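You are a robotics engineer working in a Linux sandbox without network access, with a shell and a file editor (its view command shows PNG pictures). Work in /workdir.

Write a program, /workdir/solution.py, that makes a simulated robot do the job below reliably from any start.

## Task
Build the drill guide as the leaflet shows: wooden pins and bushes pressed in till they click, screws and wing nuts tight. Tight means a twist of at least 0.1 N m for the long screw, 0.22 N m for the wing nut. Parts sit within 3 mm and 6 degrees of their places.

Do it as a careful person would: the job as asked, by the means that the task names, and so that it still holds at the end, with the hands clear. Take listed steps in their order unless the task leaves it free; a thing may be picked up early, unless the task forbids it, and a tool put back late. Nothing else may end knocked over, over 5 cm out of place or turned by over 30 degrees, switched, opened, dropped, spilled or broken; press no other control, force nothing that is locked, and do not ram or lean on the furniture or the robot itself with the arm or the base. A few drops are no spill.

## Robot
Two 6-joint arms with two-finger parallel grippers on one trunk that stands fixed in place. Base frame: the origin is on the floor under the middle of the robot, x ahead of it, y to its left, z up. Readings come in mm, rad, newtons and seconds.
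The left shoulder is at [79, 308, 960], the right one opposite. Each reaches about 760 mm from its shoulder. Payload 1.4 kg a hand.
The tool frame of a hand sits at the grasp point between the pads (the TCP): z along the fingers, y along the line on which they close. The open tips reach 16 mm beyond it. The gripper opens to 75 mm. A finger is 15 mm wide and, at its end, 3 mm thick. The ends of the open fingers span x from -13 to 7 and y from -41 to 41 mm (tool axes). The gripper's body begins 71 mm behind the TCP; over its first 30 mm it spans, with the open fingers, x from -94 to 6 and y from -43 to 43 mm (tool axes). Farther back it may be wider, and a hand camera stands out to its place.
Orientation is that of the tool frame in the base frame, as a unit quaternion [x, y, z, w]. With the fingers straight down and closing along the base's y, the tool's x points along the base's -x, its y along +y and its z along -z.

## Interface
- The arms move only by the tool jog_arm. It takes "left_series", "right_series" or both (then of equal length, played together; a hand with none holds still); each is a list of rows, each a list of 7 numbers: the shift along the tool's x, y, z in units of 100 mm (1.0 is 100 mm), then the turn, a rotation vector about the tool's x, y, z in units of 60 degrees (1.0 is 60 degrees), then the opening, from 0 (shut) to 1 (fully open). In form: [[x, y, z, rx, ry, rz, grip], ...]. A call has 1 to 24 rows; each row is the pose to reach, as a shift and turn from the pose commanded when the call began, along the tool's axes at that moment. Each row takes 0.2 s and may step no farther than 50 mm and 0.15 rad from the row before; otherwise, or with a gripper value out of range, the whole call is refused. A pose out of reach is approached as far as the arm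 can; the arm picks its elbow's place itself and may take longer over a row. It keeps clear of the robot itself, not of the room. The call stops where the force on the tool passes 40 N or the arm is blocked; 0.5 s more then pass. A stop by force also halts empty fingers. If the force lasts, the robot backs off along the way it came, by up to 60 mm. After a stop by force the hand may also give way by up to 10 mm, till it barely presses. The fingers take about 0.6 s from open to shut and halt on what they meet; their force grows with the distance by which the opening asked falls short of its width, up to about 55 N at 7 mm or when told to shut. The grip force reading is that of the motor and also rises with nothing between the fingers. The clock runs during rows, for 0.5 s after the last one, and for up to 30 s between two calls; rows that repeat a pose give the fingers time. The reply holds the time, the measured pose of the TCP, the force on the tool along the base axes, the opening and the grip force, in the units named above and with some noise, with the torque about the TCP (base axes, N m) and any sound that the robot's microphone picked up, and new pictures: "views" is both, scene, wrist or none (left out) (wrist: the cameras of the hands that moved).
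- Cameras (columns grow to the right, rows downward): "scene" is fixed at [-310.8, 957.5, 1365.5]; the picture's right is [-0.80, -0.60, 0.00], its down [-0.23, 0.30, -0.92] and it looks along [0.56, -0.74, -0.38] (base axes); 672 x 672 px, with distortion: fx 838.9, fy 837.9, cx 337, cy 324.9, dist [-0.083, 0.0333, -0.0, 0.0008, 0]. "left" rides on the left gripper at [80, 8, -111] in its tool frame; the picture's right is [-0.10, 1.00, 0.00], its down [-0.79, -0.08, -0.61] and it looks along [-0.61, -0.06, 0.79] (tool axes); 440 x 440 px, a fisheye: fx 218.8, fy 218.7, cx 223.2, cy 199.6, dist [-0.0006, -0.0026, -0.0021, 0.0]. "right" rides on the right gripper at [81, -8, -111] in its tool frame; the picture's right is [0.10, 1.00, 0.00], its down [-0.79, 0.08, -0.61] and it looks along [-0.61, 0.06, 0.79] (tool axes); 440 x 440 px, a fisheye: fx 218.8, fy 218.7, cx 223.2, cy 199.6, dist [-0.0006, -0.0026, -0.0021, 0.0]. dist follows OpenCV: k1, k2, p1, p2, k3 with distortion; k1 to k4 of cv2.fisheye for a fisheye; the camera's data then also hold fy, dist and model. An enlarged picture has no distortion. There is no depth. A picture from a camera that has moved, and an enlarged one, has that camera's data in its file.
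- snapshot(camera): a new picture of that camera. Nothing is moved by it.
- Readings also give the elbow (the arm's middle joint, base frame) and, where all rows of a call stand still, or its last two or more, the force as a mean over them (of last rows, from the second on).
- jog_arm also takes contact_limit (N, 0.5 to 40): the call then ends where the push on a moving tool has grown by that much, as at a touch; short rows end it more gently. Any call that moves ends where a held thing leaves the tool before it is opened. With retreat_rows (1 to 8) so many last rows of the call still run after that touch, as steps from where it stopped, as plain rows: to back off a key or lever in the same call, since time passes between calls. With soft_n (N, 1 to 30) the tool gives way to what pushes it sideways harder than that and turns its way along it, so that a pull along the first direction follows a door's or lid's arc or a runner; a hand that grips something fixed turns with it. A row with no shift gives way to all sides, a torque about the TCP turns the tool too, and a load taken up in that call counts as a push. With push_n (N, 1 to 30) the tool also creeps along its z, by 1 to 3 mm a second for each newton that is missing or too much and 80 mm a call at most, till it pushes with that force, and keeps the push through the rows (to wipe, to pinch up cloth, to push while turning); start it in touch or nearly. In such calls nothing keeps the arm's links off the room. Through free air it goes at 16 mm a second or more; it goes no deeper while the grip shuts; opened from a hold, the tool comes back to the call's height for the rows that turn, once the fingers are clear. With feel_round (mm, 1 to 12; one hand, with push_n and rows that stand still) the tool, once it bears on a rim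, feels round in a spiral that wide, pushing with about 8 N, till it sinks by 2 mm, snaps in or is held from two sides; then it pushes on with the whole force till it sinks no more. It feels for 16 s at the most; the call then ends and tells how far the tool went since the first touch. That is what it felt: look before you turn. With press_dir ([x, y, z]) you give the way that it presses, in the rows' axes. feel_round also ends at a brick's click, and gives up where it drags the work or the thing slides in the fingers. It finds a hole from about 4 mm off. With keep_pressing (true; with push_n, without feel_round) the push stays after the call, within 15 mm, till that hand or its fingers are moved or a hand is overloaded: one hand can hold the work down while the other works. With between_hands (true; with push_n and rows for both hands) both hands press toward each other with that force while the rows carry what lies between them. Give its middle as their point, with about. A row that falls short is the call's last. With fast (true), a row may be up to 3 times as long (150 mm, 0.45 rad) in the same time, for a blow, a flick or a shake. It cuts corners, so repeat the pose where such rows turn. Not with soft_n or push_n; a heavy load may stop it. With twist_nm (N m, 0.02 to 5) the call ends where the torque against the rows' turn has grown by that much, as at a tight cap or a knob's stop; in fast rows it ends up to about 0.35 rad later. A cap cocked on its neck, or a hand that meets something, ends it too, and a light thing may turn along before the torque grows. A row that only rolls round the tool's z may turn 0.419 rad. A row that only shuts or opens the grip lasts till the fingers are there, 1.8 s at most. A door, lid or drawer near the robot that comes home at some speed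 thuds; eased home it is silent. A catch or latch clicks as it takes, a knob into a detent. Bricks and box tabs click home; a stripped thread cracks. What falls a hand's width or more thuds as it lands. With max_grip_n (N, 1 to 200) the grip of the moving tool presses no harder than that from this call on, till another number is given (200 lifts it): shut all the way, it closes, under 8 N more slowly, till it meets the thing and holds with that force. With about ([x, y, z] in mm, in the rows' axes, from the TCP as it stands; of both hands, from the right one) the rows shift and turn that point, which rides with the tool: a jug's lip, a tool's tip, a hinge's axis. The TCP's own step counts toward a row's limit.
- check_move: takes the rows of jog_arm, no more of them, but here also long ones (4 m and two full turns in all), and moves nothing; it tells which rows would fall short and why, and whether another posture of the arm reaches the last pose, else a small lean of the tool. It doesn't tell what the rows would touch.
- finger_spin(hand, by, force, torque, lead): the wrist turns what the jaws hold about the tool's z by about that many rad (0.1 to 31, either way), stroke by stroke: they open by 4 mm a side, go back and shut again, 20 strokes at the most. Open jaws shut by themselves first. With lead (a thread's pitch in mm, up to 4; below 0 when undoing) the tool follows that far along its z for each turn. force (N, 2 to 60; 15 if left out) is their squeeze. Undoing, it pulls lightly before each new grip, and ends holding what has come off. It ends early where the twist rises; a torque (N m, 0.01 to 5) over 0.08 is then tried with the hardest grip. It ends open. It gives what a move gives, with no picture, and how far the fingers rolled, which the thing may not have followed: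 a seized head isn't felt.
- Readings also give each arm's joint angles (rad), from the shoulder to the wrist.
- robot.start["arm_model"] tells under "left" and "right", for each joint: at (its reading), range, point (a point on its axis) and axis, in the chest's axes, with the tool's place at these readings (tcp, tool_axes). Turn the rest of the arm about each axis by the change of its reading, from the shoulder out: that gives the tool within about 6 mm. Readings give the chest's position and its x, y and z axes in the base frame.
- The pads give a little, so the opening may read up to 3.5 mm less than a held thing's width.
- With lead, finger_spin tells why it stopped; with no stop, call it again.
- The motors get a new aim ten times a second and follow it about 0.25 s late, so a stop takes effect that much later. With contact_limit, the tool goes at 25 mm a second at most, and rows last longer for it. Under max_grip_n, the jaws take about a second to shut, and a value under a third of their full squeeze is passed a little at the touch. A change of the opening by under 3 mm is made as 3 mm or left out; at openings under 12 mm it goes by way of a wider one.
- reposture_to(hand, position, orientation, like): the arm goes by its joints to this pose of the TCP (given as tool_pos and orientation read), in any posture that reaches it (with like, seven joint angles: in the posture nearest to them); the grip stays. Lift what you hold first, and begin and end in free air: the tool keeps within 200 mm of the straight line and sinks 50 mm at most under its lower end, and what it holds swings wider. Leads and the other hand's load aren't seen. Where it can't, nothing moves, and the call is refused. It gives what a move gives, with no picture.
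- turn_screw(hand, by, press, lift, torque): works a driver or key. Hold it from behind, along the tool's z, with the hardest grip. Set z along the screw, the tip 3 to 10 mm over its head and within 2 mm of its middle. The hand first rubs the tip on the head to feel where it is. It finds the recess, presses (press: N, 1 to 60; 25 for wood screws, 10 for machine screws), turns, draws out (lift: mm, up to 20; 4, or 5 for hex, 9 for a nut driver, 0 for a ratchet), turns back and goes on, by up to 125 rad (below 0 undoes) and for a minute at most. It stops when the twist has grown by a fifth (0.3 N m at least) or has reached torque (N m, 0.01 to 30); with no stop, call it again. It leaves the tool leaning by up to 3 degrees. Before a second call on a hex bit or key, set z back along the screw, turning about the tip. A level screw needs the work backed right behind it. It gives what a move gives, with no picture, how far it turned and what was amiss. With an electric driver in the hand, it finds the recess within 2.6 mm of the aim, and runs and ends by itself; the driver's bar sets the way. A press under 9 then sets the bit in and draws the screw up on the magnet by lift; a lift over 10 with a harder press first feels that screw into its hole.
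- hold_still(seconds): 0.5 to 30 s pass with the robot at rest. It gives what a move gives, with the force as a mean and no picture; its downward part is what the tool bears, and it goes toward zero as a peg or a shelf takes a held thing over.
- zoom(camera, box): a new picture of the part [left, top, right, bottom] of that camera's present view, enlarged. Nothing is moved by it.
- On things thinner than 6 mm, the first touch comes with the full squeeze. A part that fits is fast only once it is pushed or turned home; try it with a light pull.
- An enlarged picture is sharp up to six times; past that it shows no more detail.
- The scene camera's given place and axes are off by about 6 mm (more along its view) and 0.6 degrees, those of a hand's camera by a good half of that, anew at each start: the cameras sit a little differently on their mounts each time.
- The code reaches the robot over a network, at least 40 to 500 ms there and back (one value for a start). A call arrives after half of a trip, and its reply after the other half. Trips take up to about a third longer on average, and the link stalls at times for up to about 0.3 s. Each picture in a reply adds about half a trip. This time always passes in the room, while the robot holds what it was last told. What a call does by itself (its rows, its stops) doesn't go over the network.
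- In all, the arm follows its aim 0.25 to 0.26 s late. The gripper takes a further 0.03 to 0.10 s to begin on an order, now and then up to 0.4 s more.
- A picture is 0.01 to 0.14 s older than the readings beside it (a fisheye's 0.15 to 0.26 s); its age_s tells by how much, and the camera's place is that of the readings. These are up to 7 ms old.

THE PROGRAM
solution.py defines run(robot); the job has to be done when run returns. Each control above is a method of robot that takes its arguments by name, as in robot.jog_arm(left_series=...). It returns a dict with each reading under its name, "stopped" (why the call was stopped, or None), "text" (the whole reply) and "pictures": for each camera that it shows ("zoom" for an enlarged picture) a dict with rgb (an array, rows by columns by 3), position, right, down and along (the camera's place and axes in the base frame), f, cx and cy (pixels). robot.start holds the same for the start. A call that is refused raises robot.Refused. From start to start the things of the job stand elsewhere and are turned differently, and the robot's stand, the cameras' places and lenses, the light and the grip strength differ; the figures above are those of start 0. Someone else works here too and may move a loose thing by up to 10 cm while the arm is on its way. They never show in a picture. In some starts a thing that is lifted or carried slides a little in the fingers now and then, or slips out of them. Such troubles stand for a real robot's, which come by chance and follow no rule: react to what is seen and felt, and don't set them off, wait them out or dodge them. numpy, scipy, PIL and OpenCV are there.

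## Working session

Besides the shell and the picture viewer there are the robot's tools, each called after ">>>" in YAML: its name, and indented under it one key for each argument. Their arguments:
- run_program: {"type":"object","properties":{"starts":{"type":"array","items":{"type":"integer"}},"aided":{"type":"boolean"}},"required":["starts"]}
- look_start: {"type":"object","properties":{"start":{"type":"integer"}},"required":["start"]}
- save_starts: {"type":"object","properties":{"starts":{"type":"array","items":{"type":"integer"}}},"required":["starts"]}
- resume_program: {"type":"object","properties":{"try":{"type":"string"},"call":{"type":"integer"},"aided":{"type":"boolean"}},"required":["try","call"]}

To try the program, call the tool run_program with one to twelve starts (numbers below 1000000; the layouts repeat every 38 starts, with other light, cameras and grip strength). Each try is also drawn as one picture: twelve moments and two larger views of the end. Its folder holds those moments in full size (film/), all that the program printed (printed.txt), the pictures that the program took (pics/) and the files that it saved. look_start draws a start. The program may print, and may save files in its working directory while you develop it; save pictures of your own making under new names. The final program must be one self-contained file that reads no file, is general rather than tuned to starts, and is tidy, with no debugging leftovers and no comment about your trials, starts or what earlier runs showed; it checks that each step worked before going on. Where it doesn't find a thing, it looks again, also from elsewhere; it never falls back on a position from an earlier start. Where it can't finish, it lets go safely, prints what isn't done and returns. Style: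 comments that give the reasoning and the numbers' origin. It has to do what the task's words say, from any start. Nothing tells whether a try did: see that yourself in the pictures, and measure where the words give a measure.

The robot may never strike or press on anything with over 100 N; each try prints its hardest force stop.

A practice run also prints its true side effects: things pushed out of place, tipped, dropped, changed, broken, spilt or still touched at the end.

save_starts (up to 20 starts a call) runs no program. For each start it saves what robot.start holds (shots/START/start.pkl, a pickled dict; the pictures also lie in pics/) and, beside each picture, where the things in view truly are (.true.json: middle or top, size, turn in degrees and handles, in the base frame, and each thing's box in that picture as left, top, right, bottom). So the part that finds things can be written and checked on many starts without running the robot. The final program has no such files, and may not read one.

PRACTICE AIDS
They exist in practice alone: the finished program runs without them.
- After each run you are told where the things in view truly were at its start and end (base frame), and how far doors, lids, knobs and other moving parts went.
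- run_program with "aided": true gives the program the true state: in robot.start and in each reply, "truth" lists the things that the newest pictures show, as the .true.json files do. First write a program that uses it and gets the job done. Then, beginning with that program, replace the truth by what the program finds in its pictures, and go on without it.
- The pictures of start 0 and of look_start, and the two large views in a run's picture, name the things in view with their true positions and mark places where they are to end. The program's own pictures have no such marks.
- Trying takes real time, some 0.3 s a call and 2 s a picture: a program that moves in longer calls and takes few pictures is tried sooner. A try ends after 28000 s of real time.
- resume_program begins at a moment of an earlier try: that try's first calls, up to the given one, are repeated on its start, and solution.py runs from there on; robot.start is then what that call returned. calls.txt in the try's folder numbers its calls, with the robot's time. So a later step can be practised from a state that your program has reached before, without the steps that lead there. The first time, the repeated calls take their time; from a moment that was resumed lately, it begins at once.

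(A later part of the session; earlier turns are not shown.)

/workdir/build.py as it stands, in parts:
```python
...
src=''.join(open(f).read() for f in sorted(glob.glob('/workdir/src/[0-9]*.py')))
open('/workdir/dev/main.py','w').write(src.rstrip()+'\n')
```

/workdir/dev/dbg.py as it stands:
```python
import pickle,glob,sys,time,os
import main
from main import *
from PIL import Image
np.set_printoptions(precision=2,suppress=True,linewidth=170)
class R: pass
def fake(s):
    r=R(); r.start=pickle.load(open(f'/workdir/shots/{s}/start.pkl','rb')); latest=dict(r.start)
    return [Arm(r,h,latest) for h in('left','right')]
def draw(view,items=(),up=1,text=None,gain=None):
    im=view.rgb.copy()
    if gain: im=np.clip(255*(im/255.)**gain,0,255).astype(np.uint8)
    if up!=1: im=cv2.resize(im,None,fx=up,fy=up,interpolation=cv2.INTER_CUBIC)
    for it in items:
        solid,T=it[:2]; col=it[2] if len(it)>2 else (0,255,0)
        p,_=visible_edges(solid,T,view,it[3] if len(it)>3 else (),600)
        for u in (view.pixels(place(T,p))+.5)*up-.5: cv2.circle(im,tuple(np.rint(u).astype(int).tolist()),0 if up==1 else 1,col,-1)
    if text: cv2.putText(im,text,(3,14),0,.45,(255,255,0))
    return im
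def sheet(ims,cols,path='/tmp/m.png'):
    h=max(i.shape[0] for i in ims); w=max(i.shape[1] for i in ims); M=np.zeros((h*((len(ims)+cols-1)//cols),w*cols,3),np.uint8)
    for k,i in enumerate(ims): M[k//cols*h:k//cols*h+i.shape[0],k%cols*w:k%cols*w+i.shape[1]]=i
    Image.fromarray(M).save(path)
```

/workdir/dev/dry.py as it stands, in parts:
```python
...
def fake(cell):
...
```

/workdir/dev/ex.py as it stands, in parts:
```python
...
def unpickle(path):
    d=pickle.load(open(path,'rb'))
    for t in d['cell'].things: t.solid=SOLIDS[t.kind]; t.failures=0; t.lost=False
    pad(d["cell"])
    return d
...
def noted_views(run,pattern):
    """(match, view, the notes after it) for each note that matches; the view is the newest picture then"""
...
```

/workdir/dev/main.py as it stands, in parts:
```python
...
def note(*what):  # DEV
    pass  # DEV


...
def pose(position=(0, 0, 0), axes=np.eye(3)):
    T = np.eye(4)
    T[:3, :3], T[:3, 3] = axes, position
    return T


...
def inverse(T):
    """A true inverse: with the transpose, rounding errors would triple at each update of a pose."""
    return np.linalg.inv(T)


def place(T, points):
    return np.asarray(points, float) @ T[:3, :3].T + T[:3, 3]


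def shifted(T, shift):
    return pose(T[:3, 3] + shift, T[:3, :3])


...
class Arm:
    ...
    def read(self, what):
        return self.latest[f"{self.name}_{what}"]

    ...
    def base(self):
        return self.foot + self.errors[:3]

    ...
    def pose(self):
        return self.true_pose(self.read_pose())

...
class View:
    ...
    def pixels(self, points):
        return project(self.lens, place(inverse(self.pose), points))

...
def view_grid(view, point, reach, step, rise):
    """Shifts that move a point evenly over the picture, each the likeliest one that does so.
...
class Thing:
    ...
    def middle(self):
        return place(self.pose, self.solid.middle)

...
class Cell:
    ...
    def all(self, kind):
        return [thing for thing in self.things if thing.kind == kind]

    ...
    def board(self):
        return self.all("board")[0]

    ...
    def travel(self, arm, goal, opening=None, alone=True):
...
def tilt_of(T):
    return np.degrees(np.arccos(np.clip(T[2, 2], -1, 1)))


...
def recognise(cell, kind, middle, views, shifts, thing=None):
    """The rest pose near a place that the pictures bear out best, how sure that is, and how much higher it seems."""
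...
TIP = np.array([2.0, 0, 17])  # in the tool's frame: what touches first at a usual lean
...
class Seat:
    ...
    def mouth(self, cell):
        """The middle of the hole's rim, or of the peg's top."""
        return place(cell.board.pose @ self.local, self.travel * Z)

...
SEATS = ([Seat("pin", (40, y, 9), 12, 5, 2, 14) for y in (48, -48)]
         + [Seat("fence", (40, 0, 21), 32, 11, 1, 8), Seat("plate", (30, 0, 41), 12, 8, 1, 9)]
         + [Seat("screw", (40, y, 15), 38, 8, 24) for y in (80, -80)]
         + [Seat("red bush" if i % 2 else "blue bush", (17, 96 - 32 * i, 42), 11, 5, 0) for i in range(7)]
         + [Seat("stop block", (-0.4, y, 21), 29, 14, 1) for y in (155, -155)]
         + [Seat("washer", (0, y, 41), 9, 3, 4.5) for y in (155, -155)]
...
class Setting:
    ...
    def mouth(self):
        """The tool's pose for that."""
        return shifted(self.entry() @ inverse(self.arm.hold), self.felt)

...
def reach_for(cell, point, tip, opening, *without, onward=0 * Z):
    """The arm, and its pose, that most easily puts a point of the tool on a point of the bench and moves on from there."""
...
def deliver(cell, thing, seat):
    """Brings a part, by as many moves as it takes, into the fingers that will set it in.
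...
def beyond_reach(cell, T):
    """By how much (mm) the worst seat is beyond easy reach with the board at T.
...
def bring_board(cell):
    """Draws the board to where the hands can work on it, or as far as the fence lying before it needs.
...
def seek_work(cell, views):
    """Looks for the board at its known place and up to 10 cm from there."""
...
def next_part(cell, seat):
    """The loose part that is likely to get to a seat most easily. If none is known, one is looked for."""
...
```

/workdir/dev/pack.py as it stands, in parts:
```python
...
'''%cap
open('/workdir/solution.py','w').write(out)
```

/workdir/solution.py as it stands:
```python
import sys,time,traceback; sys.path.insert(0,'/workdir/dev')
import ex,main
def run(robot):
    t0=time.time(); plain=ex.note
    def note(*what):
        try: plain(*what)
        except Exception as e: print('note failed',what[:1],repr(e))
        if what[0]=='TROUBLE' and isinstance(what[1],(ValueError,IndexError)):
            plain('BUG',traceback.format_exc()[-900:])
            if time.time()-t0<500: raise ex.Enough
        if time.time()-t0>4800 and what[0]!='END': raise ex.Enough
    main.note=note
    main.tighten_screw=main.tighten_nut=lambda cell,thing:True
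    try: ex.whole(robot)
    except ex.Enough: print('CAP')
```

```bash
cd /workdir && cat > dev/t36.py <<'E'
import sys; sys.path.insert(0,'/workdir/dev')
from dry import *
STATE['quiet']=('plan',)
for s in sys.argv[1:]:
    cell=unpickle(f'/workdir/runs/085_start{s}/s-1.pk')['cell']; fake(cell); t0=time.time(); print('START',s)
    try:
        for i,seat in enumerate(SEATS[:6]):
            d=min(np.hypot(*(seat.mouth(cell) - arm.base())[:2]) for arm in cell.arms)
            if i in (0,4) or d>575: bring_board(cell); print('  ',i,round(d),'board',cell.board.pose[:2,3].round(),'excess %.0f'%beyond_reach(cell,cell.board.pose),'%.0fs'%(time.time()-t0))
            t=next_part(cell,seat)
            a,target=deliver(cell,t,seat); cell.travel(a,shifted(target@inverse(a.hold),(seat.travel+14)*Z)); a.held=None; a.opening=a.span+12
            t.pose,t.seat=target,seat
            if i<2: a,T=reach_for(cell,place(t.pose,t.solid.high[2]*Z),TIP,0,t); print('   press lean',round(np.degrees(np.arccos(-T[2,2]))))
        print('  OK %.0fs'%(time.time()-t0))
    except Trouble as e: print('  TROUBLE',e)
E
export OMP_NUM_THREADS=1; (timeout 280 python dev/t36.py 36 35 > /tmp/a.txt 2>&1 &) ; timeout 280 python dev/t36.py 31 33 37 > /tmp/b.txt 2>&1; sleep 5; cat /tmp/a.txt /tmp/b.txt; sed -n 120,150p dev/ex.py
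```

```text
START 36
    move stop block [ 376. -277.  752.] 0 -> [ 390. -377.  752.] 0 r
    move blue bush [467. 111. 753.] 19 -> [440. 123. 752.] 0 l
    move blue bush [397.  93. 753.] 0 -> [ 415. -452.  752.] 0 r
    move screw [402. 130. 746.] 87 -> [ 565. -377.  746.] 87 r
    pull -155.0 [-17.   3.   0.] r 25 slack 0.35 -> [ 561. -110.] -3
    pull 155.0 [-17.   3.   0.] l 30 slack 0.36 -> [ 553. -108.] 0
    move plate [ 385. -112.  748.] 0 -> [ 514. -108.  769.] 0 r
    move fence [ 455. -112.  752.] 0 -> [330. -85. 752.] 0 r
    pull -155.0 [-47.   7.   0.] r 25 slack 0.49 -> [ 530. -103.] -9
    pull 155.0 [-19.   2.   0.] l 30 slack 0.51 -> [ 520. -101.] -5
    pull -155.0 [-19.   3.   0.] r 15 slack 0.46 -> [ 510. -100.] -9
    pull 155.0 [-77.  10.   0.] l 25 slack 0.48 -> [472. -91.] 5
    pull -155.0 [-58.   4.   0.] r 15 slack 0.56 -> [443. -88.] -5
    pull 155.0 [-32.   2.   0.] l 15 slack 0.70 -> [427. -86.] 0
   0 671 board [427. -86.] excess 22 10s
   press lean 20
   press lean 15
    pull -155.0 [-28.   1.   0.] r 15 slack 0.52 -> [413. -86.] -5
    pull 155.0 [-26.   1.   0.] l 15 slack 0.73 -> [400. -85.] 0
   4 520 board [400. -85.] excess -1 12s
    move screw [ 565. -377.  746.] 87 -> [ 362. -135.  767.] 86 r
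  OK 13s
START 35
    move wing nut [ 385. -303.  750.] 90 -> [ 465. -502.  750.] 90 r
    pull 155.0 [-16.  -2.   0.] l 15 slack 0.49 -> [ 562. -114.] 3
    pull -155.0 [-19.  -2.   0.] r 20 slack 0.48 -> [ 552. -115.] -1
    move plate [ 385. -112.  748.] 0 -> [ 513. -115.  769.] 0 l
    move fence [ 455. -112.  752.] 0 -> [ 330. -125.  752.] 0 l
    pull 155.0 [-50.  -5.   0.] l 15 slack 0.57 -> [ 527. -118.] 9
    pull -155.0 [-96.  -8.   0.] r 15 slack 0.44 -> [ 479. -127.] -9
    pull 155.0 [-47.   4.   0.] l 15 slack 0.67 -> [ 455. -125.] 0
   0 584 board [ 455. -125.] excess -1 2s
   press lean 15
   press lean 15
   4 471 board [ 455. -125.] excess -1 3s
  OK 5s
START 31
    move red bush [391. -21. 753.] 13 -> [ 415. -402.  752.] 0 r
    move index pin [335.  31. 762.] 0 -> [ 540. -402.  762.] 0 r
    move screw [401.  49. 746.] 86 -> [ 415. -352.  746.] 86 r
    move screw [372.  81. 748.] 81 -> [ 590. -352.  748.] 81 r
    pull 155.0 [-14.   1.   0.] l 30 slack 0.40 -> [ 563. -111.] 2
    pull -155.0 [-18.   2.   0.] r 30 slack 0.50 -> [ 554. -109.] -1
    move plate [ 388. -180.  748.] 0 -> [ 515. -109.  769.] 0 r
    move fence [ 455. -112.  752.] 0 -> [330. -95. 752.] 0 r
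    pull 155.0 [-53.   5.   0.] l 30 slack 0.50 -> [ 527. -103.] 9
    pull -155.0 [-95.   4.   0.] r 25 slack 0.45 -> [479. -99.] -9
    pull 155.0 [-75.   4.   0.] l 15 slack 0.41 -> [442. -96.] 5
    pull -155.0 [-29.   0.   0.] r 15 slack 0.46 -> [427. -95.] 0
   0 672 board [427. -95.] excess 26 4s
   press lean 20
   press lean 15
    pull 155.0 [-33.   0.   0.] l 15 slack 0.77 -> [410. -94.] 6
    pull -155.0 [-31.  -2.   0.] r 15 slack 0.48 -> [395. -95.] 0
   4 524 board [395. -95.] excess -1 6s
    move screw [ 415. -352.  746.] 86 -> [ 357. -170.  767.] 86 r
    move screw [ 590. -352.  748.] 81 -> [ 357. -195.  767.] 86 r
  OK 10s
START 33
    move stop block [ 374. -357.  752.] 0 -> [ 515. -502.  752.] 0 r
    move red bush [358.  30. 753.] 0 -> [ 415. -402.  752.] 0 r
    pull 155.0 [-18.  -4.   0.] l 35 slack 0.41 -> [ 561. -117.] 3
    pull -155.0 [-18.  -4.   0.] r 25 slack 0.34 -> [ 552. -120.] 0
    move plate [ 385. -112.  748.] 0 -> [ 340. -155.  748.] 0 r
    move fence [ 455. -112.  752.] 0 -> [ 398. -155.  752.] 0 r
    pull 155.0 [-48. -11.   0.] l 30 slack 0.31 -> [ 528. -129.] 9
    pull -155.0 [-58. -10.   0.] r 25 slack 0.49 -> [ 499. -137.] -2
    pull 155.0 [-11.  -2.   0.] l 25 slack 0.45 -> [ 494. -139.] 0
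    move plate [ 340. -155.  748.] 0 -> [ 455. -139.  769.] 0 r
    move fence [ 398. -155.  752.] 0 -> [ 330. -155.  752.] 0 r
    pull -155.0 [-51.  -8.   0.] r 15 slack 0.50 -> [ 468. -149.] -9
    pull 155.0 [-65.  -3.   0.] l 25 slack 0.48 -> [ 435. -154.] 3
    pull -155.0 [-18.  -1.   0.] r 15 slack 0.63 -> [ 426. -154.] 0
   0 672 board [ 426. -154.] excess 25 3s
   press lean 20
    move pin [525. 288. 764.] 0 -> [415.  98. 764.] 0 l
   press lean 15
    pull 155.0 [-32.   9.   0.] l 15 slack 0.63 -> [ 410. -144.] 6
    pull -155.0 [-30.  -1.   0.] r 15 slack 0.64 -> [ 395. -145.] 0
   4 540 board [ 395. -145.] excess 4 7s
    move screw [595. 278. 749.] 77 -> [357. -45. 767.] 86 l
  OK 11s
START 37
    move stop block [ 349. -282.  752.] 0 -> [ 565. -427.  752.] 0 r
    move red bush [619.  93. 753.] 0 -> [415.  98. 752.] 0 l
    pull 155.0 [-18.  -4.   0.] l 15 slack 0.49 -> [ 561. -116.] 3
    pull -155.0 [-20.  -4.   0.] r 20 slack 0.47 -> [ 551. -119.] -1
    move plate [ 385. -112.  748.] 0 -> [ 512. -119.  769.] 0 l
    move screw [359.  43. 748.] 82 -> [465. 123. 748.] 82 l
    move fence [ 455. -112.  752.] 0 -> [ 330. -135.  752.] 0 l
    pull 155.0 [-51.  -9.   0.] l 15 slack 0.64 -> [ 526. -126.] 9
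    pull -155.0 [-90. -11.   0.] r 15 slack 0.47 -> [ 480. -136.] -8
    pull 155.0 [-41.   3.   0.] l 15 slack 0.74 -> [ 460. -135.] 0
   0 578 board [ 460. -135.] excess -1 3s
   press lean 15
   press lean 15
   4 474 board [ 460. -135.] excess -1 4s
    move screw [465. 123. 748.] 82 -> [422. -60. 767.] 86 l
  OK 10s
def survey_views(run):
    """the cell as the survey left it, and the survey's pictures"""
    import glob
    d='/workdir/runs/'+run; cell=unpickle(d+'/s-1.pk')['cell']; views=[]
    fs=sorted(glob.glob(d+'/pics/*.png'),key=lambda f:int(os.path.basename(f).split('_')[0])); zooms=0
    for f in fs[4:]:
        cam=f[:-4].split('_')[-1]
        if cam=='zoom':
            zooms+=1
            if zooms==6: break
            continue
        views.append(load_view(getattr(cell,cam),f[:-4],75))
    for a in cell.arms: a.mat_colour=mat_colour([v for v in views if v.arm is a])
    return cell,views
def noted_views(run,pattern):
    """(match, view, the notes after it) for each note that matches; the view is the newest picture then"""
    import glob,re
    d='/workdir/runs/'+run; cell=unpickle(d+'/s-1.pk')['cell']
    fs=sorted(glob.glob(d+'/pics/*.png'),key=lambda f:int(os.path.basename(f).split('_')[0]))[3:]
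    L=open(d+'/log.txt').read().replace('np.float64','').split('\n'); k=-1; w={'l':75,'r':75}; out=[]
    for i,l in enumerate(L):
        p=l.split()
        if len(p)>2 and p[0].isdigit():
            if p[1] in('zoom','snapshot'): k+=1; h=p[2]
            else:
                m=re.search(r' w=([\d.]+)',l)
                if m: w[p[2]]=float(m.group(1))
        m=re.search(pattern,l) if 'NOTE' in l else None
        if m: out.append((m,(lambda f=fs[k][:-4],h=h,wd=w[h]:load_view(cell.left if h=='l' else cell.right,f,wd)),[x for x in L[i+1:i+200] if 'NOTE' in x and ' lower ' not in x]))
    return cell,out
```

```bash
cd /workdir && cat > final.py <<'E'
"""the clean solution: dev/main.py without its notes"""
import ast,sys
src=open('/workdir/dev/main.py').read(); lines=src.split('\n'); drop=set()
for n in ast.walk(ast.parse(src)):
    if isinstance(n,ast.Expr) and isinstance(n.value,ast.Call) and getattr(n.value.func,'id','')=='note': drop|=set(range(n.lineno-1,n.end_lineno))
out='\n'.join(l for i,l in enumerate(lines) if i not in drop and '# DEV' not in l)
while '\n\n\n\n' in out: out=out.replace('\n\n\n\n','\n\n\n')
ast.parse(out); assert 'note(' not in out
open(sys.argv[1] if len(sys.argv)>1 else '/workdir/solution.py','w').write(out)
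E
python final.py /tmp/clean.py && wc -l /tmp/clean.py && (python -m pyflakes /tmp/clean.py || true); grep -n "note(" dev/main.py | grep -v "^[0-9]*: *note(" 
```

```text
3094 /tmp/clean.py
36:def note(*what):  # DEV
python3.13: No module named pyflakes
```

```bash
cd /workdir && cat dev/times.py | head -30; for r in 082 085; do for d in runs/${r}_start*; do a=$(stat -c %Y $d/s-1.pk 2>/dev/null); b=$(stat -c %Y $d/log.txt); c=$(stat -c %Y $d/film.png); echo "$d $(date -d @$a +%H:%M) $(date -d @$b +%H:%M) $(date -d @$c +%H:%M) $(grep END $d/log.txt | tail -1 | cut -c1-60) pics=$(grep -c 'zoom\|snapshot' $d/log.txt)"; done; done
```

```text
import sys,os,re,glob
for run in sys.argv[1:]:
    d='/workdir/runs/'+run; L=open(d+'/log.txt').read(); t0=os.path.getmtime(d+'/s-1.pk'); last=(t0,0,0); out=[]
    for m in re.finditer(r'\[(\d+)\] DONE (\d+) .*? t=(\d+)',L):
        t=os.path.getmtime(f'{d}/s{m[2]}.pk'); out.append(f'{m[2]}:{t-last[0]:.0f}/{int(m[3])-last[1]}/{int(m[1])-last[2]}'); last=(t,int(m[3]),int(m[1]))
    print(run,' '.join(out),'total %.0f min'%((os.path.getmtime(d+'/log.txt')-t0)/60))
runs/082_start20 04:28 06:27 00:00   NOTE [1981] END t=3191 cpu=147 pics=298
runs/082_start21 04:29 06:38 00:00   NOTE [2567] END t=5246 cpu=321 pics=686
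runs/082_start22 04:29 06:03 00:00   NOTE [2199] END t=5320 cpu=606 pics=675
runs/082_start23 04:29 06:46 00:00   NOTE [2238] END t=4011 cpu=162 pics=280
runs/082_start24 04:30 06:46 00:00   NOTE [2850] END t=4482 cpu=144 pics=302
runs/082_start25 04:30 06:47 00:00   NOTE [3068] END t=5558 cpu=432 pics=797
runs/082_start26 04:30 06:36 00:00   NOTE [1864] END t=3527 cpu=145 pics=264
runs/082_start27 04:29 06:45 00:00   NOTE [2100] END t=4426 cpu=772 pics=385
runs/082_start28 04:29 06:45 00:00   NOTE [1863] END t=3675 cpu=151 pics=271
runs/082_start29 04:28 06:43 00:00   NOTE [2382] END t=3642 cpu=219 pics=356
runs/082_start30 04:29 06:25 00:00   NOTE [1872] END t=3057 cpu=159 pics=273
runs/082_start31 04:29 06:47 00:00   NOTE [2502] END t=4884 cpu=269 pics=621
runs/085_start22 07:50 08:37 00:00   NOTE [1258] END t=1990 cpu=132 pics=195
runs/085_start31 07:50 08:22 00:00   NOTE [866] END t=1682 cpu=194 pics=162
runs/085_start32 07:50 08:48 00:00   NOTE [1405] END t=2381 cpu=174 pics=212
runs/085_start33 07:50 09:02 00:00   NOTE [1636] END t=3159 cpu=197 pics=246
runs/085_start34 07:50 08:42 00:00   NOTE [1452] END t=2380 cpu=176 pics=214
runs/085_start35 07:49 08:40 00:00   NOTE [1316] END t=2774 cpu=250 pics=257
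runs/085_start36 07:49 08:06 00:00   NOTE [484] END t=820 cpu=137 pics=94
runs/085_start37 07:50 08:19 00:00   NOTE [564] END t=1109 cpu=341 pics=98
runs/085_start59 07:50 08:39 00:00   NOTE [1345] END t=2042 cpu=147 pics=211
runs/085_start61 07:49 08:51 00:00   NOTE [1541] END t=2438 cpu=207 pics=227
runs/085_start63 07:50 08:51 00:00   NOTE [1542] END t=2430 cpu=172 pics=223
runs/085_start65 07:49 08:59 00:00   NOTE [1627] END t=2705 cpu=204 pics=244
```

```bash
cd /workdir && cat > dev/pins3.py <<'E'
import sys; sys.path.insert(0,'/workdir/dev')
from ex import *
main.note=lambda *a:None
for s in (36,31,35,22,63):
    cell,out=noted_views(f'085_start{s}',r'\[(\d+)\] look pin (\S+) \[([^\]]*)\] (\S+)')
    for m,get,_ in out[:7]:
        v=get(); best=None
        for t in cell.all('pin'):
            px=v.pixels(t.middle[None])[0]; d=np.hypot(*(px-np.array(v.rgb.shape[:2])/2))/v.rgb.shape[0]
            if d<0.2:
                T,sup,h=recognise(cell,'pin',t.middle,[v],view_grid(v,t.middle,9,0.8,0.55),t)
                print(s,m[1],'was',m[2],m[3],'now %.2f'%sup,(place(T,t.solid.middle)-t.middle).round(1),round(tilt_of(T)))
# seek
cell,out=noted_views('085_start35',r'\[(\d+)\] seek (\S+) \[([^\]]*)\]')
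c2=unpickle('/workdir/runs/085_start35/s1.pk')['cell']
def note(*w):
    if w[0]=='seek': print('  now',w[2:])
main.note=note
for m,get,_ in out[:3:2]:
    v=get(); import copy; c=copy.deepcopy(c2); f=c.all('fence')[0]
    a=c.left; f.pose=shifted(c.board.pose@SEATS[2].local,44*Z-42*c.board.pose[:3,0]); a.held=f; a.hold=inverse(v.tool)@f.pose; a.pose=lambda:v.tool
    print(m[1],m[2],m[3]); seek_work(c,[v])
E
OMP_NUM_THREADS=1 timeout 250 python dev/pins3.py
```

```text
36 253 was 0.05   5.  -10.8   0.  now 0.36 [  5.  -10.8   0. ] 0
36 263 was 0.44 -0.   1.2  0.  now 0.75 [-0.   1.2  0. ] 0
36 265 was 0.36 0.2 0.5 0.  now 0.68 [0.2 1.7 0. ] 0
36 274 was 0.45 -1.  -1.5  0.  now 0.76 [-1.  -1.5  0. ] 0
31 554 was 0.43 -0.9  1.6  0.  now 0.74 [-0.9  1.6  0. ] 0
35 231 was 0.49 -0.   1.3  0.  now 0.80 [-0.   1.3  0. ] 0
35 267 was 0.48  0.3 -0.4  0.  now 0.79 [ 0.3 -0.4  0. ] 0
22 167 was 0.39  0.9 -1.   0.  now 0.70 [ 0.9 -1.   0. ] 0
22 207 was 0.42  1.  -2.6  0.  now 0.73 [ 1.  -2.6  0. ] 0
63 297 was 0.43 -0.   0.4  0.  now 0.74 [-0.   0.4  0. ] 0
63 341 was 0.43 -0.7  1.   0.  now 0.74 [-0.7  1.   0. ] 0
317 0.83 -54.2   1.4   0.1
  now (np.float64(0.8657096715800973), array([-0.3, -1.3, -0.7]), np.float64(1.114160101070544))
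384 0.83 -54.8   8.    0. 
  now (np.float64(0.8604207334732881), array([-0.4, -1.2, -0.8]), np.float64(1.0924246310740773))
```

```bash
cd /workdir && for d in runs/082_start* runs/085_start*; do echo "${d#runs/}: $(grep 'TROUBLE' $d/log.txt | sed 's/.*TROUBLE //; s/\[.*\]//; s/the //g' | cut -c1-44 | uniq -c | awk '{n=$1; $1=""; printf "%s%s;", $0, (n>1?" x" n:"")}' | cut -c1-420)"; done; sed -n 1,95p src/78_turning.py
```

```text
082_start20: 
082_start21:  wing nut is not where it was seen; wing nut is nowhere to be seen; no wing nut is to be seen x12;
082_start22:  board is not where it was seen x24; screw is not where it was seen; screw is not home; screw is not where it was seen; screw is nowhere to be seen; no screw is to be seen x2; screw is not where it was seen; screw is nowhere to be seen; screw is not where it was seen; screw is nowhere to be seen; no screw is to be seen x3; screw is not where it was seen;
082_start23:  pin is not home x2; fence does not go in x3; red bush is not where it was seen;
082_start24:  fence does not go in x11;
082_start25:  pin is not home; pin does not show in its seat; screw is not where it was seen; screw is nowhere to be seen; screw has slipped out of fingers; wing nut is not in its seat; wing nut is nowhere to be seen; no wing nut is to be seen x10;
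082_start26:  screw does not sit in fingers as it was take;
082_start27:  pin is not home x2; blue bush could not be taken; left arm was stopped: a pose was out of reac; wing nut is not where it was seen; wing nut could not be taken x9;
082_start28:  blue bush is not where it was seen;
082_start29:  fence does not go in; wing nut could not be taken;
082_start30:  left arm was stopped: a pose was out of reac;
082_start31:  screw does not go in; red bush is not where it was seen; red bush is nowhere to be seen; no red bush is to be seen x9;
085_start22: 
085_start31:  fence has slipped out of fingers; board has moved x4; pin is not where it was seen; board has moved; pin is not where it was seen; no hand gets pin at to its seat x3; pin is not felt where it is seen; no hand gets pin at to its seat;
085_start32: 
085_start33:  no hand gets screw at to its seat; screw is not where it was seen x2; blue bush is not home x2;
085_start34:  red bush is not home; wing nut is not where it was seen; wing nut has slipped out of fingers;
085_start35:  board has moved; board is not where it was seen; board has moved; board is not where it was seen; board has moved; board is not where it was seen; board has moved; board is not where it was seen; board has moved; board is not where it was seen; left arm was stopped: a pose was out of reac; board does not show where it was seen x12;
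085_start36:  pin is not where it was seen; pin is not home x6; no hand gets pin at to its seat x12;
085_start37:  fence has slipped out of fingers; no hand gets screw at to its seat x13;
085_start59:  pin is not home x2; plate is not where it was seen;
085_start61:  red bush is not where it was seen; wing nut is not where it was seen;
085_start63: 
085_start65:  left arm was stopped: a pose was out of reac; wing nut is not where it was seen x2;
# ======================================================================================
# Turning screws and nuts
# ======================================================================================

STEP = 7.5  # degrees of a stroke per row: half a turn is one call


def stroke_for(cell, thing, centre, opening, span, tip=TIP):
    """The arm and the tool poses of an easy clockwise stroke of the fingertips round a point.

    The more the hand leans, the farther it reaches, but the less of its pads is on the part.
    """
    obstacles, best = cell.obstacles(thing), (-np.inf, None, None)
    for arm, lean in itertools.product(cell.arms, (10, 16, 22, 28)):
        tools = np.array([pose(centre - R @ tip, R) for R in (hand_axes(yaw, lean) for yaw in np.arange(200, -200, -STEP))])
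        slacks = arm.slack(tools)
        free = [slack > 0.08 and not arm.is_barred(T) and obstacles.around(arm, shifted(T, 3 * Z), opening) > 0.2
                for T, slack in zip(tools, slacks)]
        for first in range(len(tools)):
            count = min((free[first:] + [False]).index(False), round(span / STEP) + 1)
            worth = count - lean + 10 * min(slacks[first:first + count].min(initial=1), 0.3)
            if count > 5 and worth > best[0]:
                best = worth, arm, tools[first:first + count]
    if best[1] is None:
        raise NoWay(f"no hand can turn the {thing.kind}")
    return best[1:]


def pivot_of(start, end):
    """The upright axis round which one pose has turned into another."""
    motion = end @ inverse(start)
    return np.r_[np.linalg.solve(np.eye(2) - motion[:2, :2], motion[:2, 3] + motion[:2, 2] * start[2, 3]), 0]


def tighten_screw(cell, thing):
    """Turns a screw by its head, with the fingertips on the plate, till it will go no farther.

    The pads slip on the head at about 0.14 N m. That is over the twist that is asked and
    does the thread no harm, so the screw is tight once strokes meet 0.1 N m near their start.
    """
    under_head = thing.seat.mouth(cell)
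    arm, tools = stroke_for(cell, thing, under_head, 20, 160)
    cell.travel(arm, shifted(tools[0], 20 * Z), 24)
    if height_of(cell, arm, thing) > 11:  # on its thread it stands 5 mm high
        return False
    axis = thing.seat.mouth(cell)
    tools = pose(axis - under_head) @ tools
    arm.opening = 20
    arm.follow(arm.line(shifted(tools[0], 7 * Z), 5))
    arm.trim(shifted(tools[0], 7 * Z), up=4)
    tools = pose(-Z * lower(arm, tools[0], 5, 1.8)) @ tools
    drift, stops = np.zeros(3), 0
    for _ in range(26):  # the thread takes six turns
        pressed = pose(drift - 1.5 * Z) @ tools
        if arm.grip(0) < 2:
            break
        start = arm.pose()
        stopped = arm.follow(pressed[1:], wait=0, twist_nm=0.1)
        reached = int(np.argmin([gap(arm.pose(), T)[1] for T in tools]))
        note("stroke", arm.width(), reached, drift, (start - tools[0])[:3, 3], (arm.pose() - tools[reached])[:3, 3], arm.bearing(), bool(stopped))
        if arm.width() < 2:
            break
        stops = stops + 1 if stopped and reached < 6 and arm.width() > 8 else 0  # the head reads 9.3 mm
        if stopped:
            arm.follow(pressed[reached:reached + 4])
        elif reached > 11:  # the head has led the hand round its true axis
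            drift = np.clip(drift + 0.6 * (pivot_of(start, arm.pose()) - axis * (1, 1, 0) - drift), -3, 3)
        if stops == 3:
            break
        arm.grip(20)
        first = shifted(tools[0], drift)
        arm.follow([*(pose(drift - 1.5 * Z) @ tools)[reached:0:-2], shifted(first, -1.5 * Z)], fast=True)
        arm.trim(first, 1.5, 9, 2)
        if arm.pose()[2, 3] > first[2, 3] + 1:
            lower(arm, first, 0.5, 1.8)
    arm.grip(20)
    arm.rise(20)
    return stops == 3 and height_of(cell, arm, thing) < 2


def tighten_nut(cell, thing):
    """Turns a wing nut down till it takes about 0.45 N m, twice what is asked.

    The fingers shut on the hub and drive the wings with their edges, which they meet 25 degrees
    past square. Where the hand cannot go back so far, shutting them turns the nut on by itself.
    """
    board, tip = cell.board, np.array([-1.0, 0, 17])
    centre = place(board.pose @ thing.seat.local, 5 * Z)
    arm, tools = stroke_for(cell, thing, centre, 48, 180, tip)
    span, first = STEP * (len(tools) - 1), shifted(tools[0], -centre)

    def tool(angle, height):
        axis = place(board.pose @ thing.seat.local, (5 + height) * Z)
        return swung(shifted(first, axis), axis, -Z * np.radians(angle))
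```

```bash
cd /workdir && sed -n 130,230p src/50_cell.py; cat src/65_grasps.py
```

```text
        held = [arm.held for arm in self.arms]
        return Obstacles([thing for thing in self.things if thing not in held + list(without)], caution=self.caution)

    def other(self, arm):
        return self.right if arm is self.left else self.left

    def home(self, arm):
        """Up and to its own side, where the arm is out of the other one's way."""
        return pose(arm.base() + (215, 40 * arm.side + 35, 20), hand_axes(0, 0))

    def park(self, arm):
        if gap(arm.pose(), self.home(arm))[0] > 25:
            self.travel(arm, self.home(arm), alone=False)

    def route(self, arm, start, goal):
        """Poses from start to goal: up, across by the joints, and down; as low as is free.

        Returns the roomiest way that was tried, and by how much (mm) its room falls short.
        """
        obstacles = self.obstacles()
        load = arm.held and place(arm.hold, arm.held.solid.skin)

        def room(T):
            return obstacles.around(arm, T, arm.opening, load) if arm.slack(T) > 0 else -50

        def raised(T, height, pull):
            """Far out it has to be drawn in to get up, and close to the robot pushed out."""
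            inward = unit((arm.base() - T[:3, 3]) * (1, 1, 0))
            return shifted(T, Z * max(height - T[2, 3], 0) + inward * pull * (1 if T[0, 3] > arm.errors[0] + 380 else -0.6))

        def straight(A, B):
            count = int(np.ceil(gap(A, B)[0] / 15))
            return [blend(A, B, (i + 1) / count) for i in range(count)]

        least = [min(6, room(T) - 0.5) for T in (start, goal)]
        lowest, best = min(start[2, 3], goal[2, 3]), (None, np.inf)
        for rise, pull in sorted(itertools.product((0, 25, 50, 80, 120, 170, 230), (0, 25, 60, 120)), key=sum):
            up, down = (raised(T, lowest + rise, pull) for T in (start, goal))
            a, b = arm.joints(up), arm.joints(down)
            count = int(np.ceil(max(abs(b - a) @ (500, 500, 400, 220, 170, 45) / 45, abs(b - a).sum() / 0.17, 1)))
            across = [arm.true_pose(chain(a + (b - a) * (i + 1) / count)[-1]) for i in range(count)]
            legs = straight(start, up), across, straight(down, goal)
            needs, lack = (least[0], 6 if count > 2 else min(least), least[1]), 0.0
            for T, need in ((T, need) for leg, need in zip(legs, needs) for T in leg):
                lack = max(lack, need - room(T))
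                if lack >= best[1]:
                    break
            else:
                best = [T for leg in legs for T in leg], lack
            if best[1] == 0:
                break
        return best

    def spread(self, arm, opening):
        """Sets the opening for the next move, once the fingers are clear of what lies between and beside them."""
        obstacles = self.obstacles()
        swept = np.vstack([finger_points(width) for width in np.linspace(arm.opening, opening, 5)])
        for _ in range(3):
            if abs(opening - arm.opening) < 3 or obstacles.clearance(place(arm.pose(), swept)) > 5:
                break
            arm.rise(8)
        arm.opening = opening

    def travel(self, arm, goal, opening=None, alone=True):
        if alone:
            self.park(self.other(arm))
        if opening is not None:
            self.spread(arm, opening)
        for _ in range(2):
            poses, lack = self.route(arm, arm.pose(), goal)
            if lack > 0:
                there, back = self.route(arm, arm.pose(), self.home(arm)), self.route(arm, self.home(arm), goal)
                if max(there[1], back[1]) < lack:
                    poses, lack = there[0] + back[0], max(there[1], back[1])
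                if min(lack, there[1]) > 4:  # hemmed in where it stands: the way out is up
                    arm.rise(30)
                    continue
            stopped = lack > 4 or arm.follow(poses)
            if not stopped:
                return
        arm.barred.append(goal)
        raise NoWay(f"no free way for the {arm.name} hand") if lack > 4 else Trouble(f"the {arm.name} arm was stopped: {stopped}")

    def viewpoint(self, arm, x, y, z, yaw, lean):
        """The asked pose, or one drawn back and leant forward till it is free and in reach.

        All of the hand stays 20 mm over the studs, the tallest of the things that may not be known yet.
        """
        obstacles = self.obstacles()
        for back in range(0, 200, 15):
            inward = unit((arm.base() - (x, y, z)) * (1, 1, 0))
            T = pose((x, y, z + back / 4) + back * inward, hand_axes(yaw, lean + back / 8))
            T = shifted(T, Z * max(MAT + 70 - lowest_of_hand(T[None], 75)[0], 0))
            if arm.slack(T) > 0.08 and obstacles.around(arm, T, 75) >= 12 and not arm.is_barred(T):
                return T
        return None


# ======================================================================================
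# Choosing grasps
# ======================================================================================

# Where the pads take a part: the height on its axis, the axis along which they close, the
# width there, and how much worse that is than the first choice. A grip from end to end
# cannot set a part upright; it serves to fetch one that lies awkwardly. A washer that lies
# flat on the mat gets only the very ends of the pads.
BUSH_GRIPS = [(19, Y, 18, 0), (16.5, Y, 18, 0.2), (5, Y, 11.5, 1), (10.5, Z, 21, 3)]
GRIPS = {
    "pin": [(36, Y, 10, 0), (22, Y, 10, 1), (22, Z, 44, 3)],
    "blue bush": BUSH_GRIPS, "red bush": BUSH_GRIPS,
    "index pin": [(31.5, Y, 20, 0), (17, Y, 12, 2), (20.5, Z, 41, 4)],
    "screw": [(26, Y, 6, 0), (20, Y, 6, 0.4), (39.5, Y, 11, 3), (21, Z, 42, 4)],
    "wing nut": [(16.5, Y, 38.4, 0), (5.75, Z, 11.5, 0)],
    "washer": [(1, Y, 24, 0), (3, Y, 24, 3)],
    "stop block": [(13, Y, 36, 0), (13, X, 49, 0.3)],
    "fence": [(12, X, 30, 0)], "plate": [(7.5, X, 50, 0)],
}
# Where on the pads (x and z of the tool), and how much worse: low parts get only a corner.
PADS = [(0, 10, 0), (0, 12.5, 0.3), (3, 13.5, 0.6), (-2.5, 13.5, 0.6), (4.3, 15, 1.2), (-3.5, 15, 1.2)]
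LEANS = np.r_[-39:-27:3, -27:42:6, 42:57:3, 57, 63]
SKEWS = (-35, -18, 18, 35)  # degrees, for a part that no hand gets at squarely
SPINS = np.array([flat_pose(0, 0, 0, angle) for angle in np.radians(np.arange(0, 360, 15))])


def lean_of(T):
    return np.degrees(np.arctan2(-T[..., 2, 0], -T[..., 2, 2]))


def strain(arm, T):
    """How awkward tool poses (a stack) are; infinite where they are out of reach.

    At a lean of 15 degrees the fingertips are straight under the wrist, which suits pushing
    and turning. Near a joint's limit or a straight elbow the arm settles less exactly.
    """
    slack = arm.slack(T)
    cost = ((lean_of(T) - 15) / 30) ** 2 + np.minimum((T[..., 2, 1] / 0.3) ** 2, 3) + 3 * np.maximum(1 - slack / 0.45, 0) ** 2
    clear = pose(25 * Z) @ T  # a hand with one finger under the part is also drawn back
    clear[..., :2, 3] -= 24 * T[..., :2, 2] * (abs(T[..., 2:3, 1]) > 0.7)
    return np.where(np.minimum(slack, arm.slack(clear)) > 0.04, cost, np.inf)


def fine_strain(arm, T):
    """As strain, for finding a hole: past 28 degrees of lean the camera sees its rim nearly edge on."""
    return 1.5 * strain(arm, T) + np.maximum(lean_of(T) - 28, 0) ** 2 / 40


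def turning_strain(arm, T):
    """As fine_strain, for a hand that goes on to turn what it holds clockwise, by half a turn if it can."""
    later = [T.copy() for _ in range(4)]
    for i, turned in enumerate(later):
        turned[..., :3, :3] = turn(-Z * (i + 1) * np.pi / 4) @ T[..., :3, :3]
    return fine_strain(arm, T) + 2.5 * np.logical_or.accumulate([arm.slack(turned) < 0.08 for turned in later]).sum(0)


def ease(arm, points, measure=strain):
    """The least strain with which an arm gets its fingertips to each point."""
    tools = np.array([pose(axes=hand_axes(yaw, lean)) for yaw in range(-90, 91, 30) for lean in range(5, 56, 10)])
    tools = np.tile(tools, (len(points), 1, 1, 1))
    tools[..., :3, 3] = points[:, None] + 25 * Z
    return np.minimum(measure(arm, tools).min(1), 50)


def cramp(obstacles, arm, T, opening):
    """How tight it is round a hand that comes down to T. Its tips may get close to what is below."""
    if arm.is_barred(T) or obstacles.around(arm, T, opening) < 0.2:
        return np.inf
    room = min(obstacles.around(arm, shifted(T, height * Z), opening) for height in (3, 20))
    return 3 * max(1 - room / 3, 0) ** 2 if room > 0.2 else np.inf


def flips(kind, T):
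    """The poses in which a part looks the same as at T, spins of round parts aside."""
    axes = {"stop block": (X, Y, Z), "fence": (Z,), "wing nut": (Z,), "pin": (Y,), "washer": (Y,)}.get(kind, ())
    return [T] + [T @ swung(np.eye(4), SOLIDS[kind].middle, np.pi * axis) for axis in axes]


def nearest_alike(kind, T, other):
    """Of the poses in which a part looks as at T, the one that is turned least from another."""
    if kind not in ROUND:
        return min(flips(kind, T), key=lambda A: gap(A, other)[1])
    T = max(flips(kind, T), key=lambda A: A[:3, 2] @ other[:3, 2])
    mix = T[:3, :2].T @ other[:3, :2]
    return T @ flat_pose(0, 0, 0, np.arctan2(mix[1, 0] - mix[0, 1], mix[0, 0] + mix[1, 1]))


class Places:
    """The poses in which a part may be put down, each with how much worse it is than the best."""

    def __init__(self, cell, thing, poses, costs=0.0, early=0.0, measure=strain, later=lambda i: 0.0):
        """early: the hand may let go that much (mm) before the part is down.

        later: a further cost of the i-th pose that is too slow to be worked out for all of them.
        """
        self.poses, self.costs, self.later = np.array(poses), np.broadcast_to(costs, len(poses)), functools.cache(later)
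        self.obstacles, self.early, self.strain = cell.obstacles(thing), early, measure
        floor = place(self.poses[0], thing.solid.corners)[:, 2].min()
        self.beside = Obstacles([other for other in cell.things if other is not thing and other.kind not in SLABS
                                 and (not other.seat or other.middle[2] > floor)], False)

    def bounds(self, arm, hold):
        """What each costs with this hold at the least, before the room round the hand is looked at."""
        return self.strain(arm, self.tools(hold)) + self.costs

    def tools(self, hold):
        return pose(Z * self.early) @ self.poses @ inverse(hold)

    def best(self, arm, hold, opening):
        """The cost and the pose of the best one for this hold, or infinity and None."""
        tools, best = self.tools(hold), (np.inf, None)
        order = np.nonzero(lowest_of_hand(tools, 0) > MAT - 2)[0]
        costs = np.full(len(tools), np.inf)
        costs[order] = self.strain(arm, tools[order]) + self.costs[order]
        order = np.argsort(costs)[:min(np.isfinite(costs).sum(), 300)]
        order = (i for i in order[self.obstacles.under_body(tools[order])] if np.isfinite(self.later(i)))
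        for i in itertools.islice(order, 20):
            if costs[i] >= best[0]:
                break
            T = tools[i]
            # The fingers may take a part up to 6 mm deeper than planned; their heels then come down on its neighbours.
            snug = self.beside.clearance(place(shifted(T, -6 * Z), finger_points(opening)), enough=2)
            cost = costs[i] + self.later(i) + cramp(self.obstacles, arm, T, opening) + min(2 - snug, 6)
            best = (cost, self.poses[i]) if cost < best[0] else best
        return best


class Grasp:
    """An arm, the pose of its tool and its opening, and the part's pose in the shut fingers."""

    def __init__(self, arm, T, opening, width, hold, cost):
        self.arm, self.pose, self.opening, self.width, self.hold, self.cost = arm, T, opening, width, hold, cost


def closing_frames(kind, T, axis):
    """The part's like poses whose closing axis is near enough to level, each with that axis."""
    frames = flips(kind, T)
    if kind in ROUND and 15 < tilt_of(T) < 165:  # it is the same at any roll
        frames = [A @ flat_pose(0, 0, 0, np.arctan(A[2, 1] / (A[2, 0] + 1e-9))) for A in frames]
    if kind in ROUND and axis is Y:
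        pairs = [(A @ spin, 1) for A in frames for spin in SPINS]
    else:
        pairs = itertools.product(frames, (1, -1))
    return [(A, sign * A[:3, :3] @ axis) for A, sign in pairs if abs(A[2, :3] @ axis) < 0.55]


def candidates(thing, skews):
    """All grasps of a part: tool poses, the part's poses once gripped, widths and costs.

    A skew is an angle by which the closing fingers turn the part on the mat.
    """
    rows = []
    leant = [(pose(axes=turn(-Y * np.radians(lean))) @ pose((-x, 0, -z)), cost) for lean in LEANS for x, z, cost in PADS]
    for (height, axis, width, cost), skew in itertools.product(GRIPS[thing.kind], skews):
        aligned = swung(thing.pose, place(thing.pose, Z * height), Z * np.radians(skew))
        for A, closing in closing_frames(thing.kind, aligned, axis):
            risk, above = abs(skew) / 8, np.eye(4)
            if thing.kind == "wing nut" and axis is Z:
                above = pose(-5 * Z)  # between the wings there is no room for a finger
            elif thing.kind == "wing nut" and tilt_of(A) > 45:
                # One wing lies on the floor. At half the nut's roll a finger gets there, but it may well roll on.
                closing, risk = unit(closing * (1, 1, 0.5)), risk + 10
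            across = unit(np.cross(closing, -Z))
            upright = pose(place(A, Z * height), np.c_[across, closing, np.cross(across, closing)]) @ above
            rows += [(upright @ offset, A, width, cost + worse + risk) for offset, worse in leant]
    return map(np.array, zip(*rows))


def lowest_of_hand(tools, widths, drop=0.0):
    """The height of the hand's lowest point for each tool pose. Its body may hang `drop` over an edge."""
    fingers = (tools[:, 2, :3] @ np.vstack(SHUT).T).min(1) - abs(tools[:, 2, 1]) * widths / 2
    body = (tools[:, 2, :3] @ np.vstack(HAND_PIECES + CAMERA_PIECES).T).min(1) - 5
    return tools[:, 2, 3] + np.minimum(fingers, body + drop)


def choose_grasp(cell, thing, places, skews=(0,)):
    """The best grasp with which a part can be both taken and put in one of the places, or None."""
    obstacles, itself = cell.obstacles(thing), Obstacles([thing], fixed=False)
    alone = Obstacles([Thing(thing.kind, np.eye(4))], fixed=False)
    tools, parts, widths, costs = candidates(thing, skews)
    floor = floor_at(cell, thing.middle[None], thing)[0]
    costs = np.where((lowest_of_hand(tools, widths, floor - TABLE) > floor) & obstacles.under_body(tools), costs, np.inf)
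    # After failures, a changing preference for some heading keeps the same grasp from being tried for ever.
    costs = costs + min(thing.failures, 2) * (1 + tools[:, :2, :2].sum(2) @ circle(0.7, 0, count=5)[2 * thing.failures % 5, :2])
    priors = np.array([costs + strain(arm, tools) for arm in cell.arms])
    best, least, placing = None, np.inf, {}
    for side, i in zip(*np.unravel_index(np.argsort(priors, None), priors.shape)):
        if priors[side, i] >= least:
            break
        arm, T, width, hold = cell.arms[side], tools[i], widths[i], inverse(tools[i]) @ parts[i]
        key = (side, *np.rint(hold[:3] * (20, 20, 20, 1)).flat)
        if key not in placing and alone.clearance(place(inverse(hold), finger_points(width + 1.5))) < 0.3:
            placing[key] = np.inf
        for extra, worse in ((10, 0), (6, 0.5), (22, 0.5), (34, 1)):
            cost, opening = priors[side, i] + worse, min(width + extra, 75)
            if cost + placing.get(key, 0) < least and itself.clearance(place(T, finger_points(opening))) > 2.4:
                cost += cramp(obstacles, arm, T, opening)
                if cost < least and key not in placing:
                    placing[key] = places.best(arm, hold, width + 6)[0]
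                if cost + placing.get(key, 0) < least:
                    least = cost + placing[key]
                    best = Grasp(arm, T, opening, width, hold, least)
    return best
```

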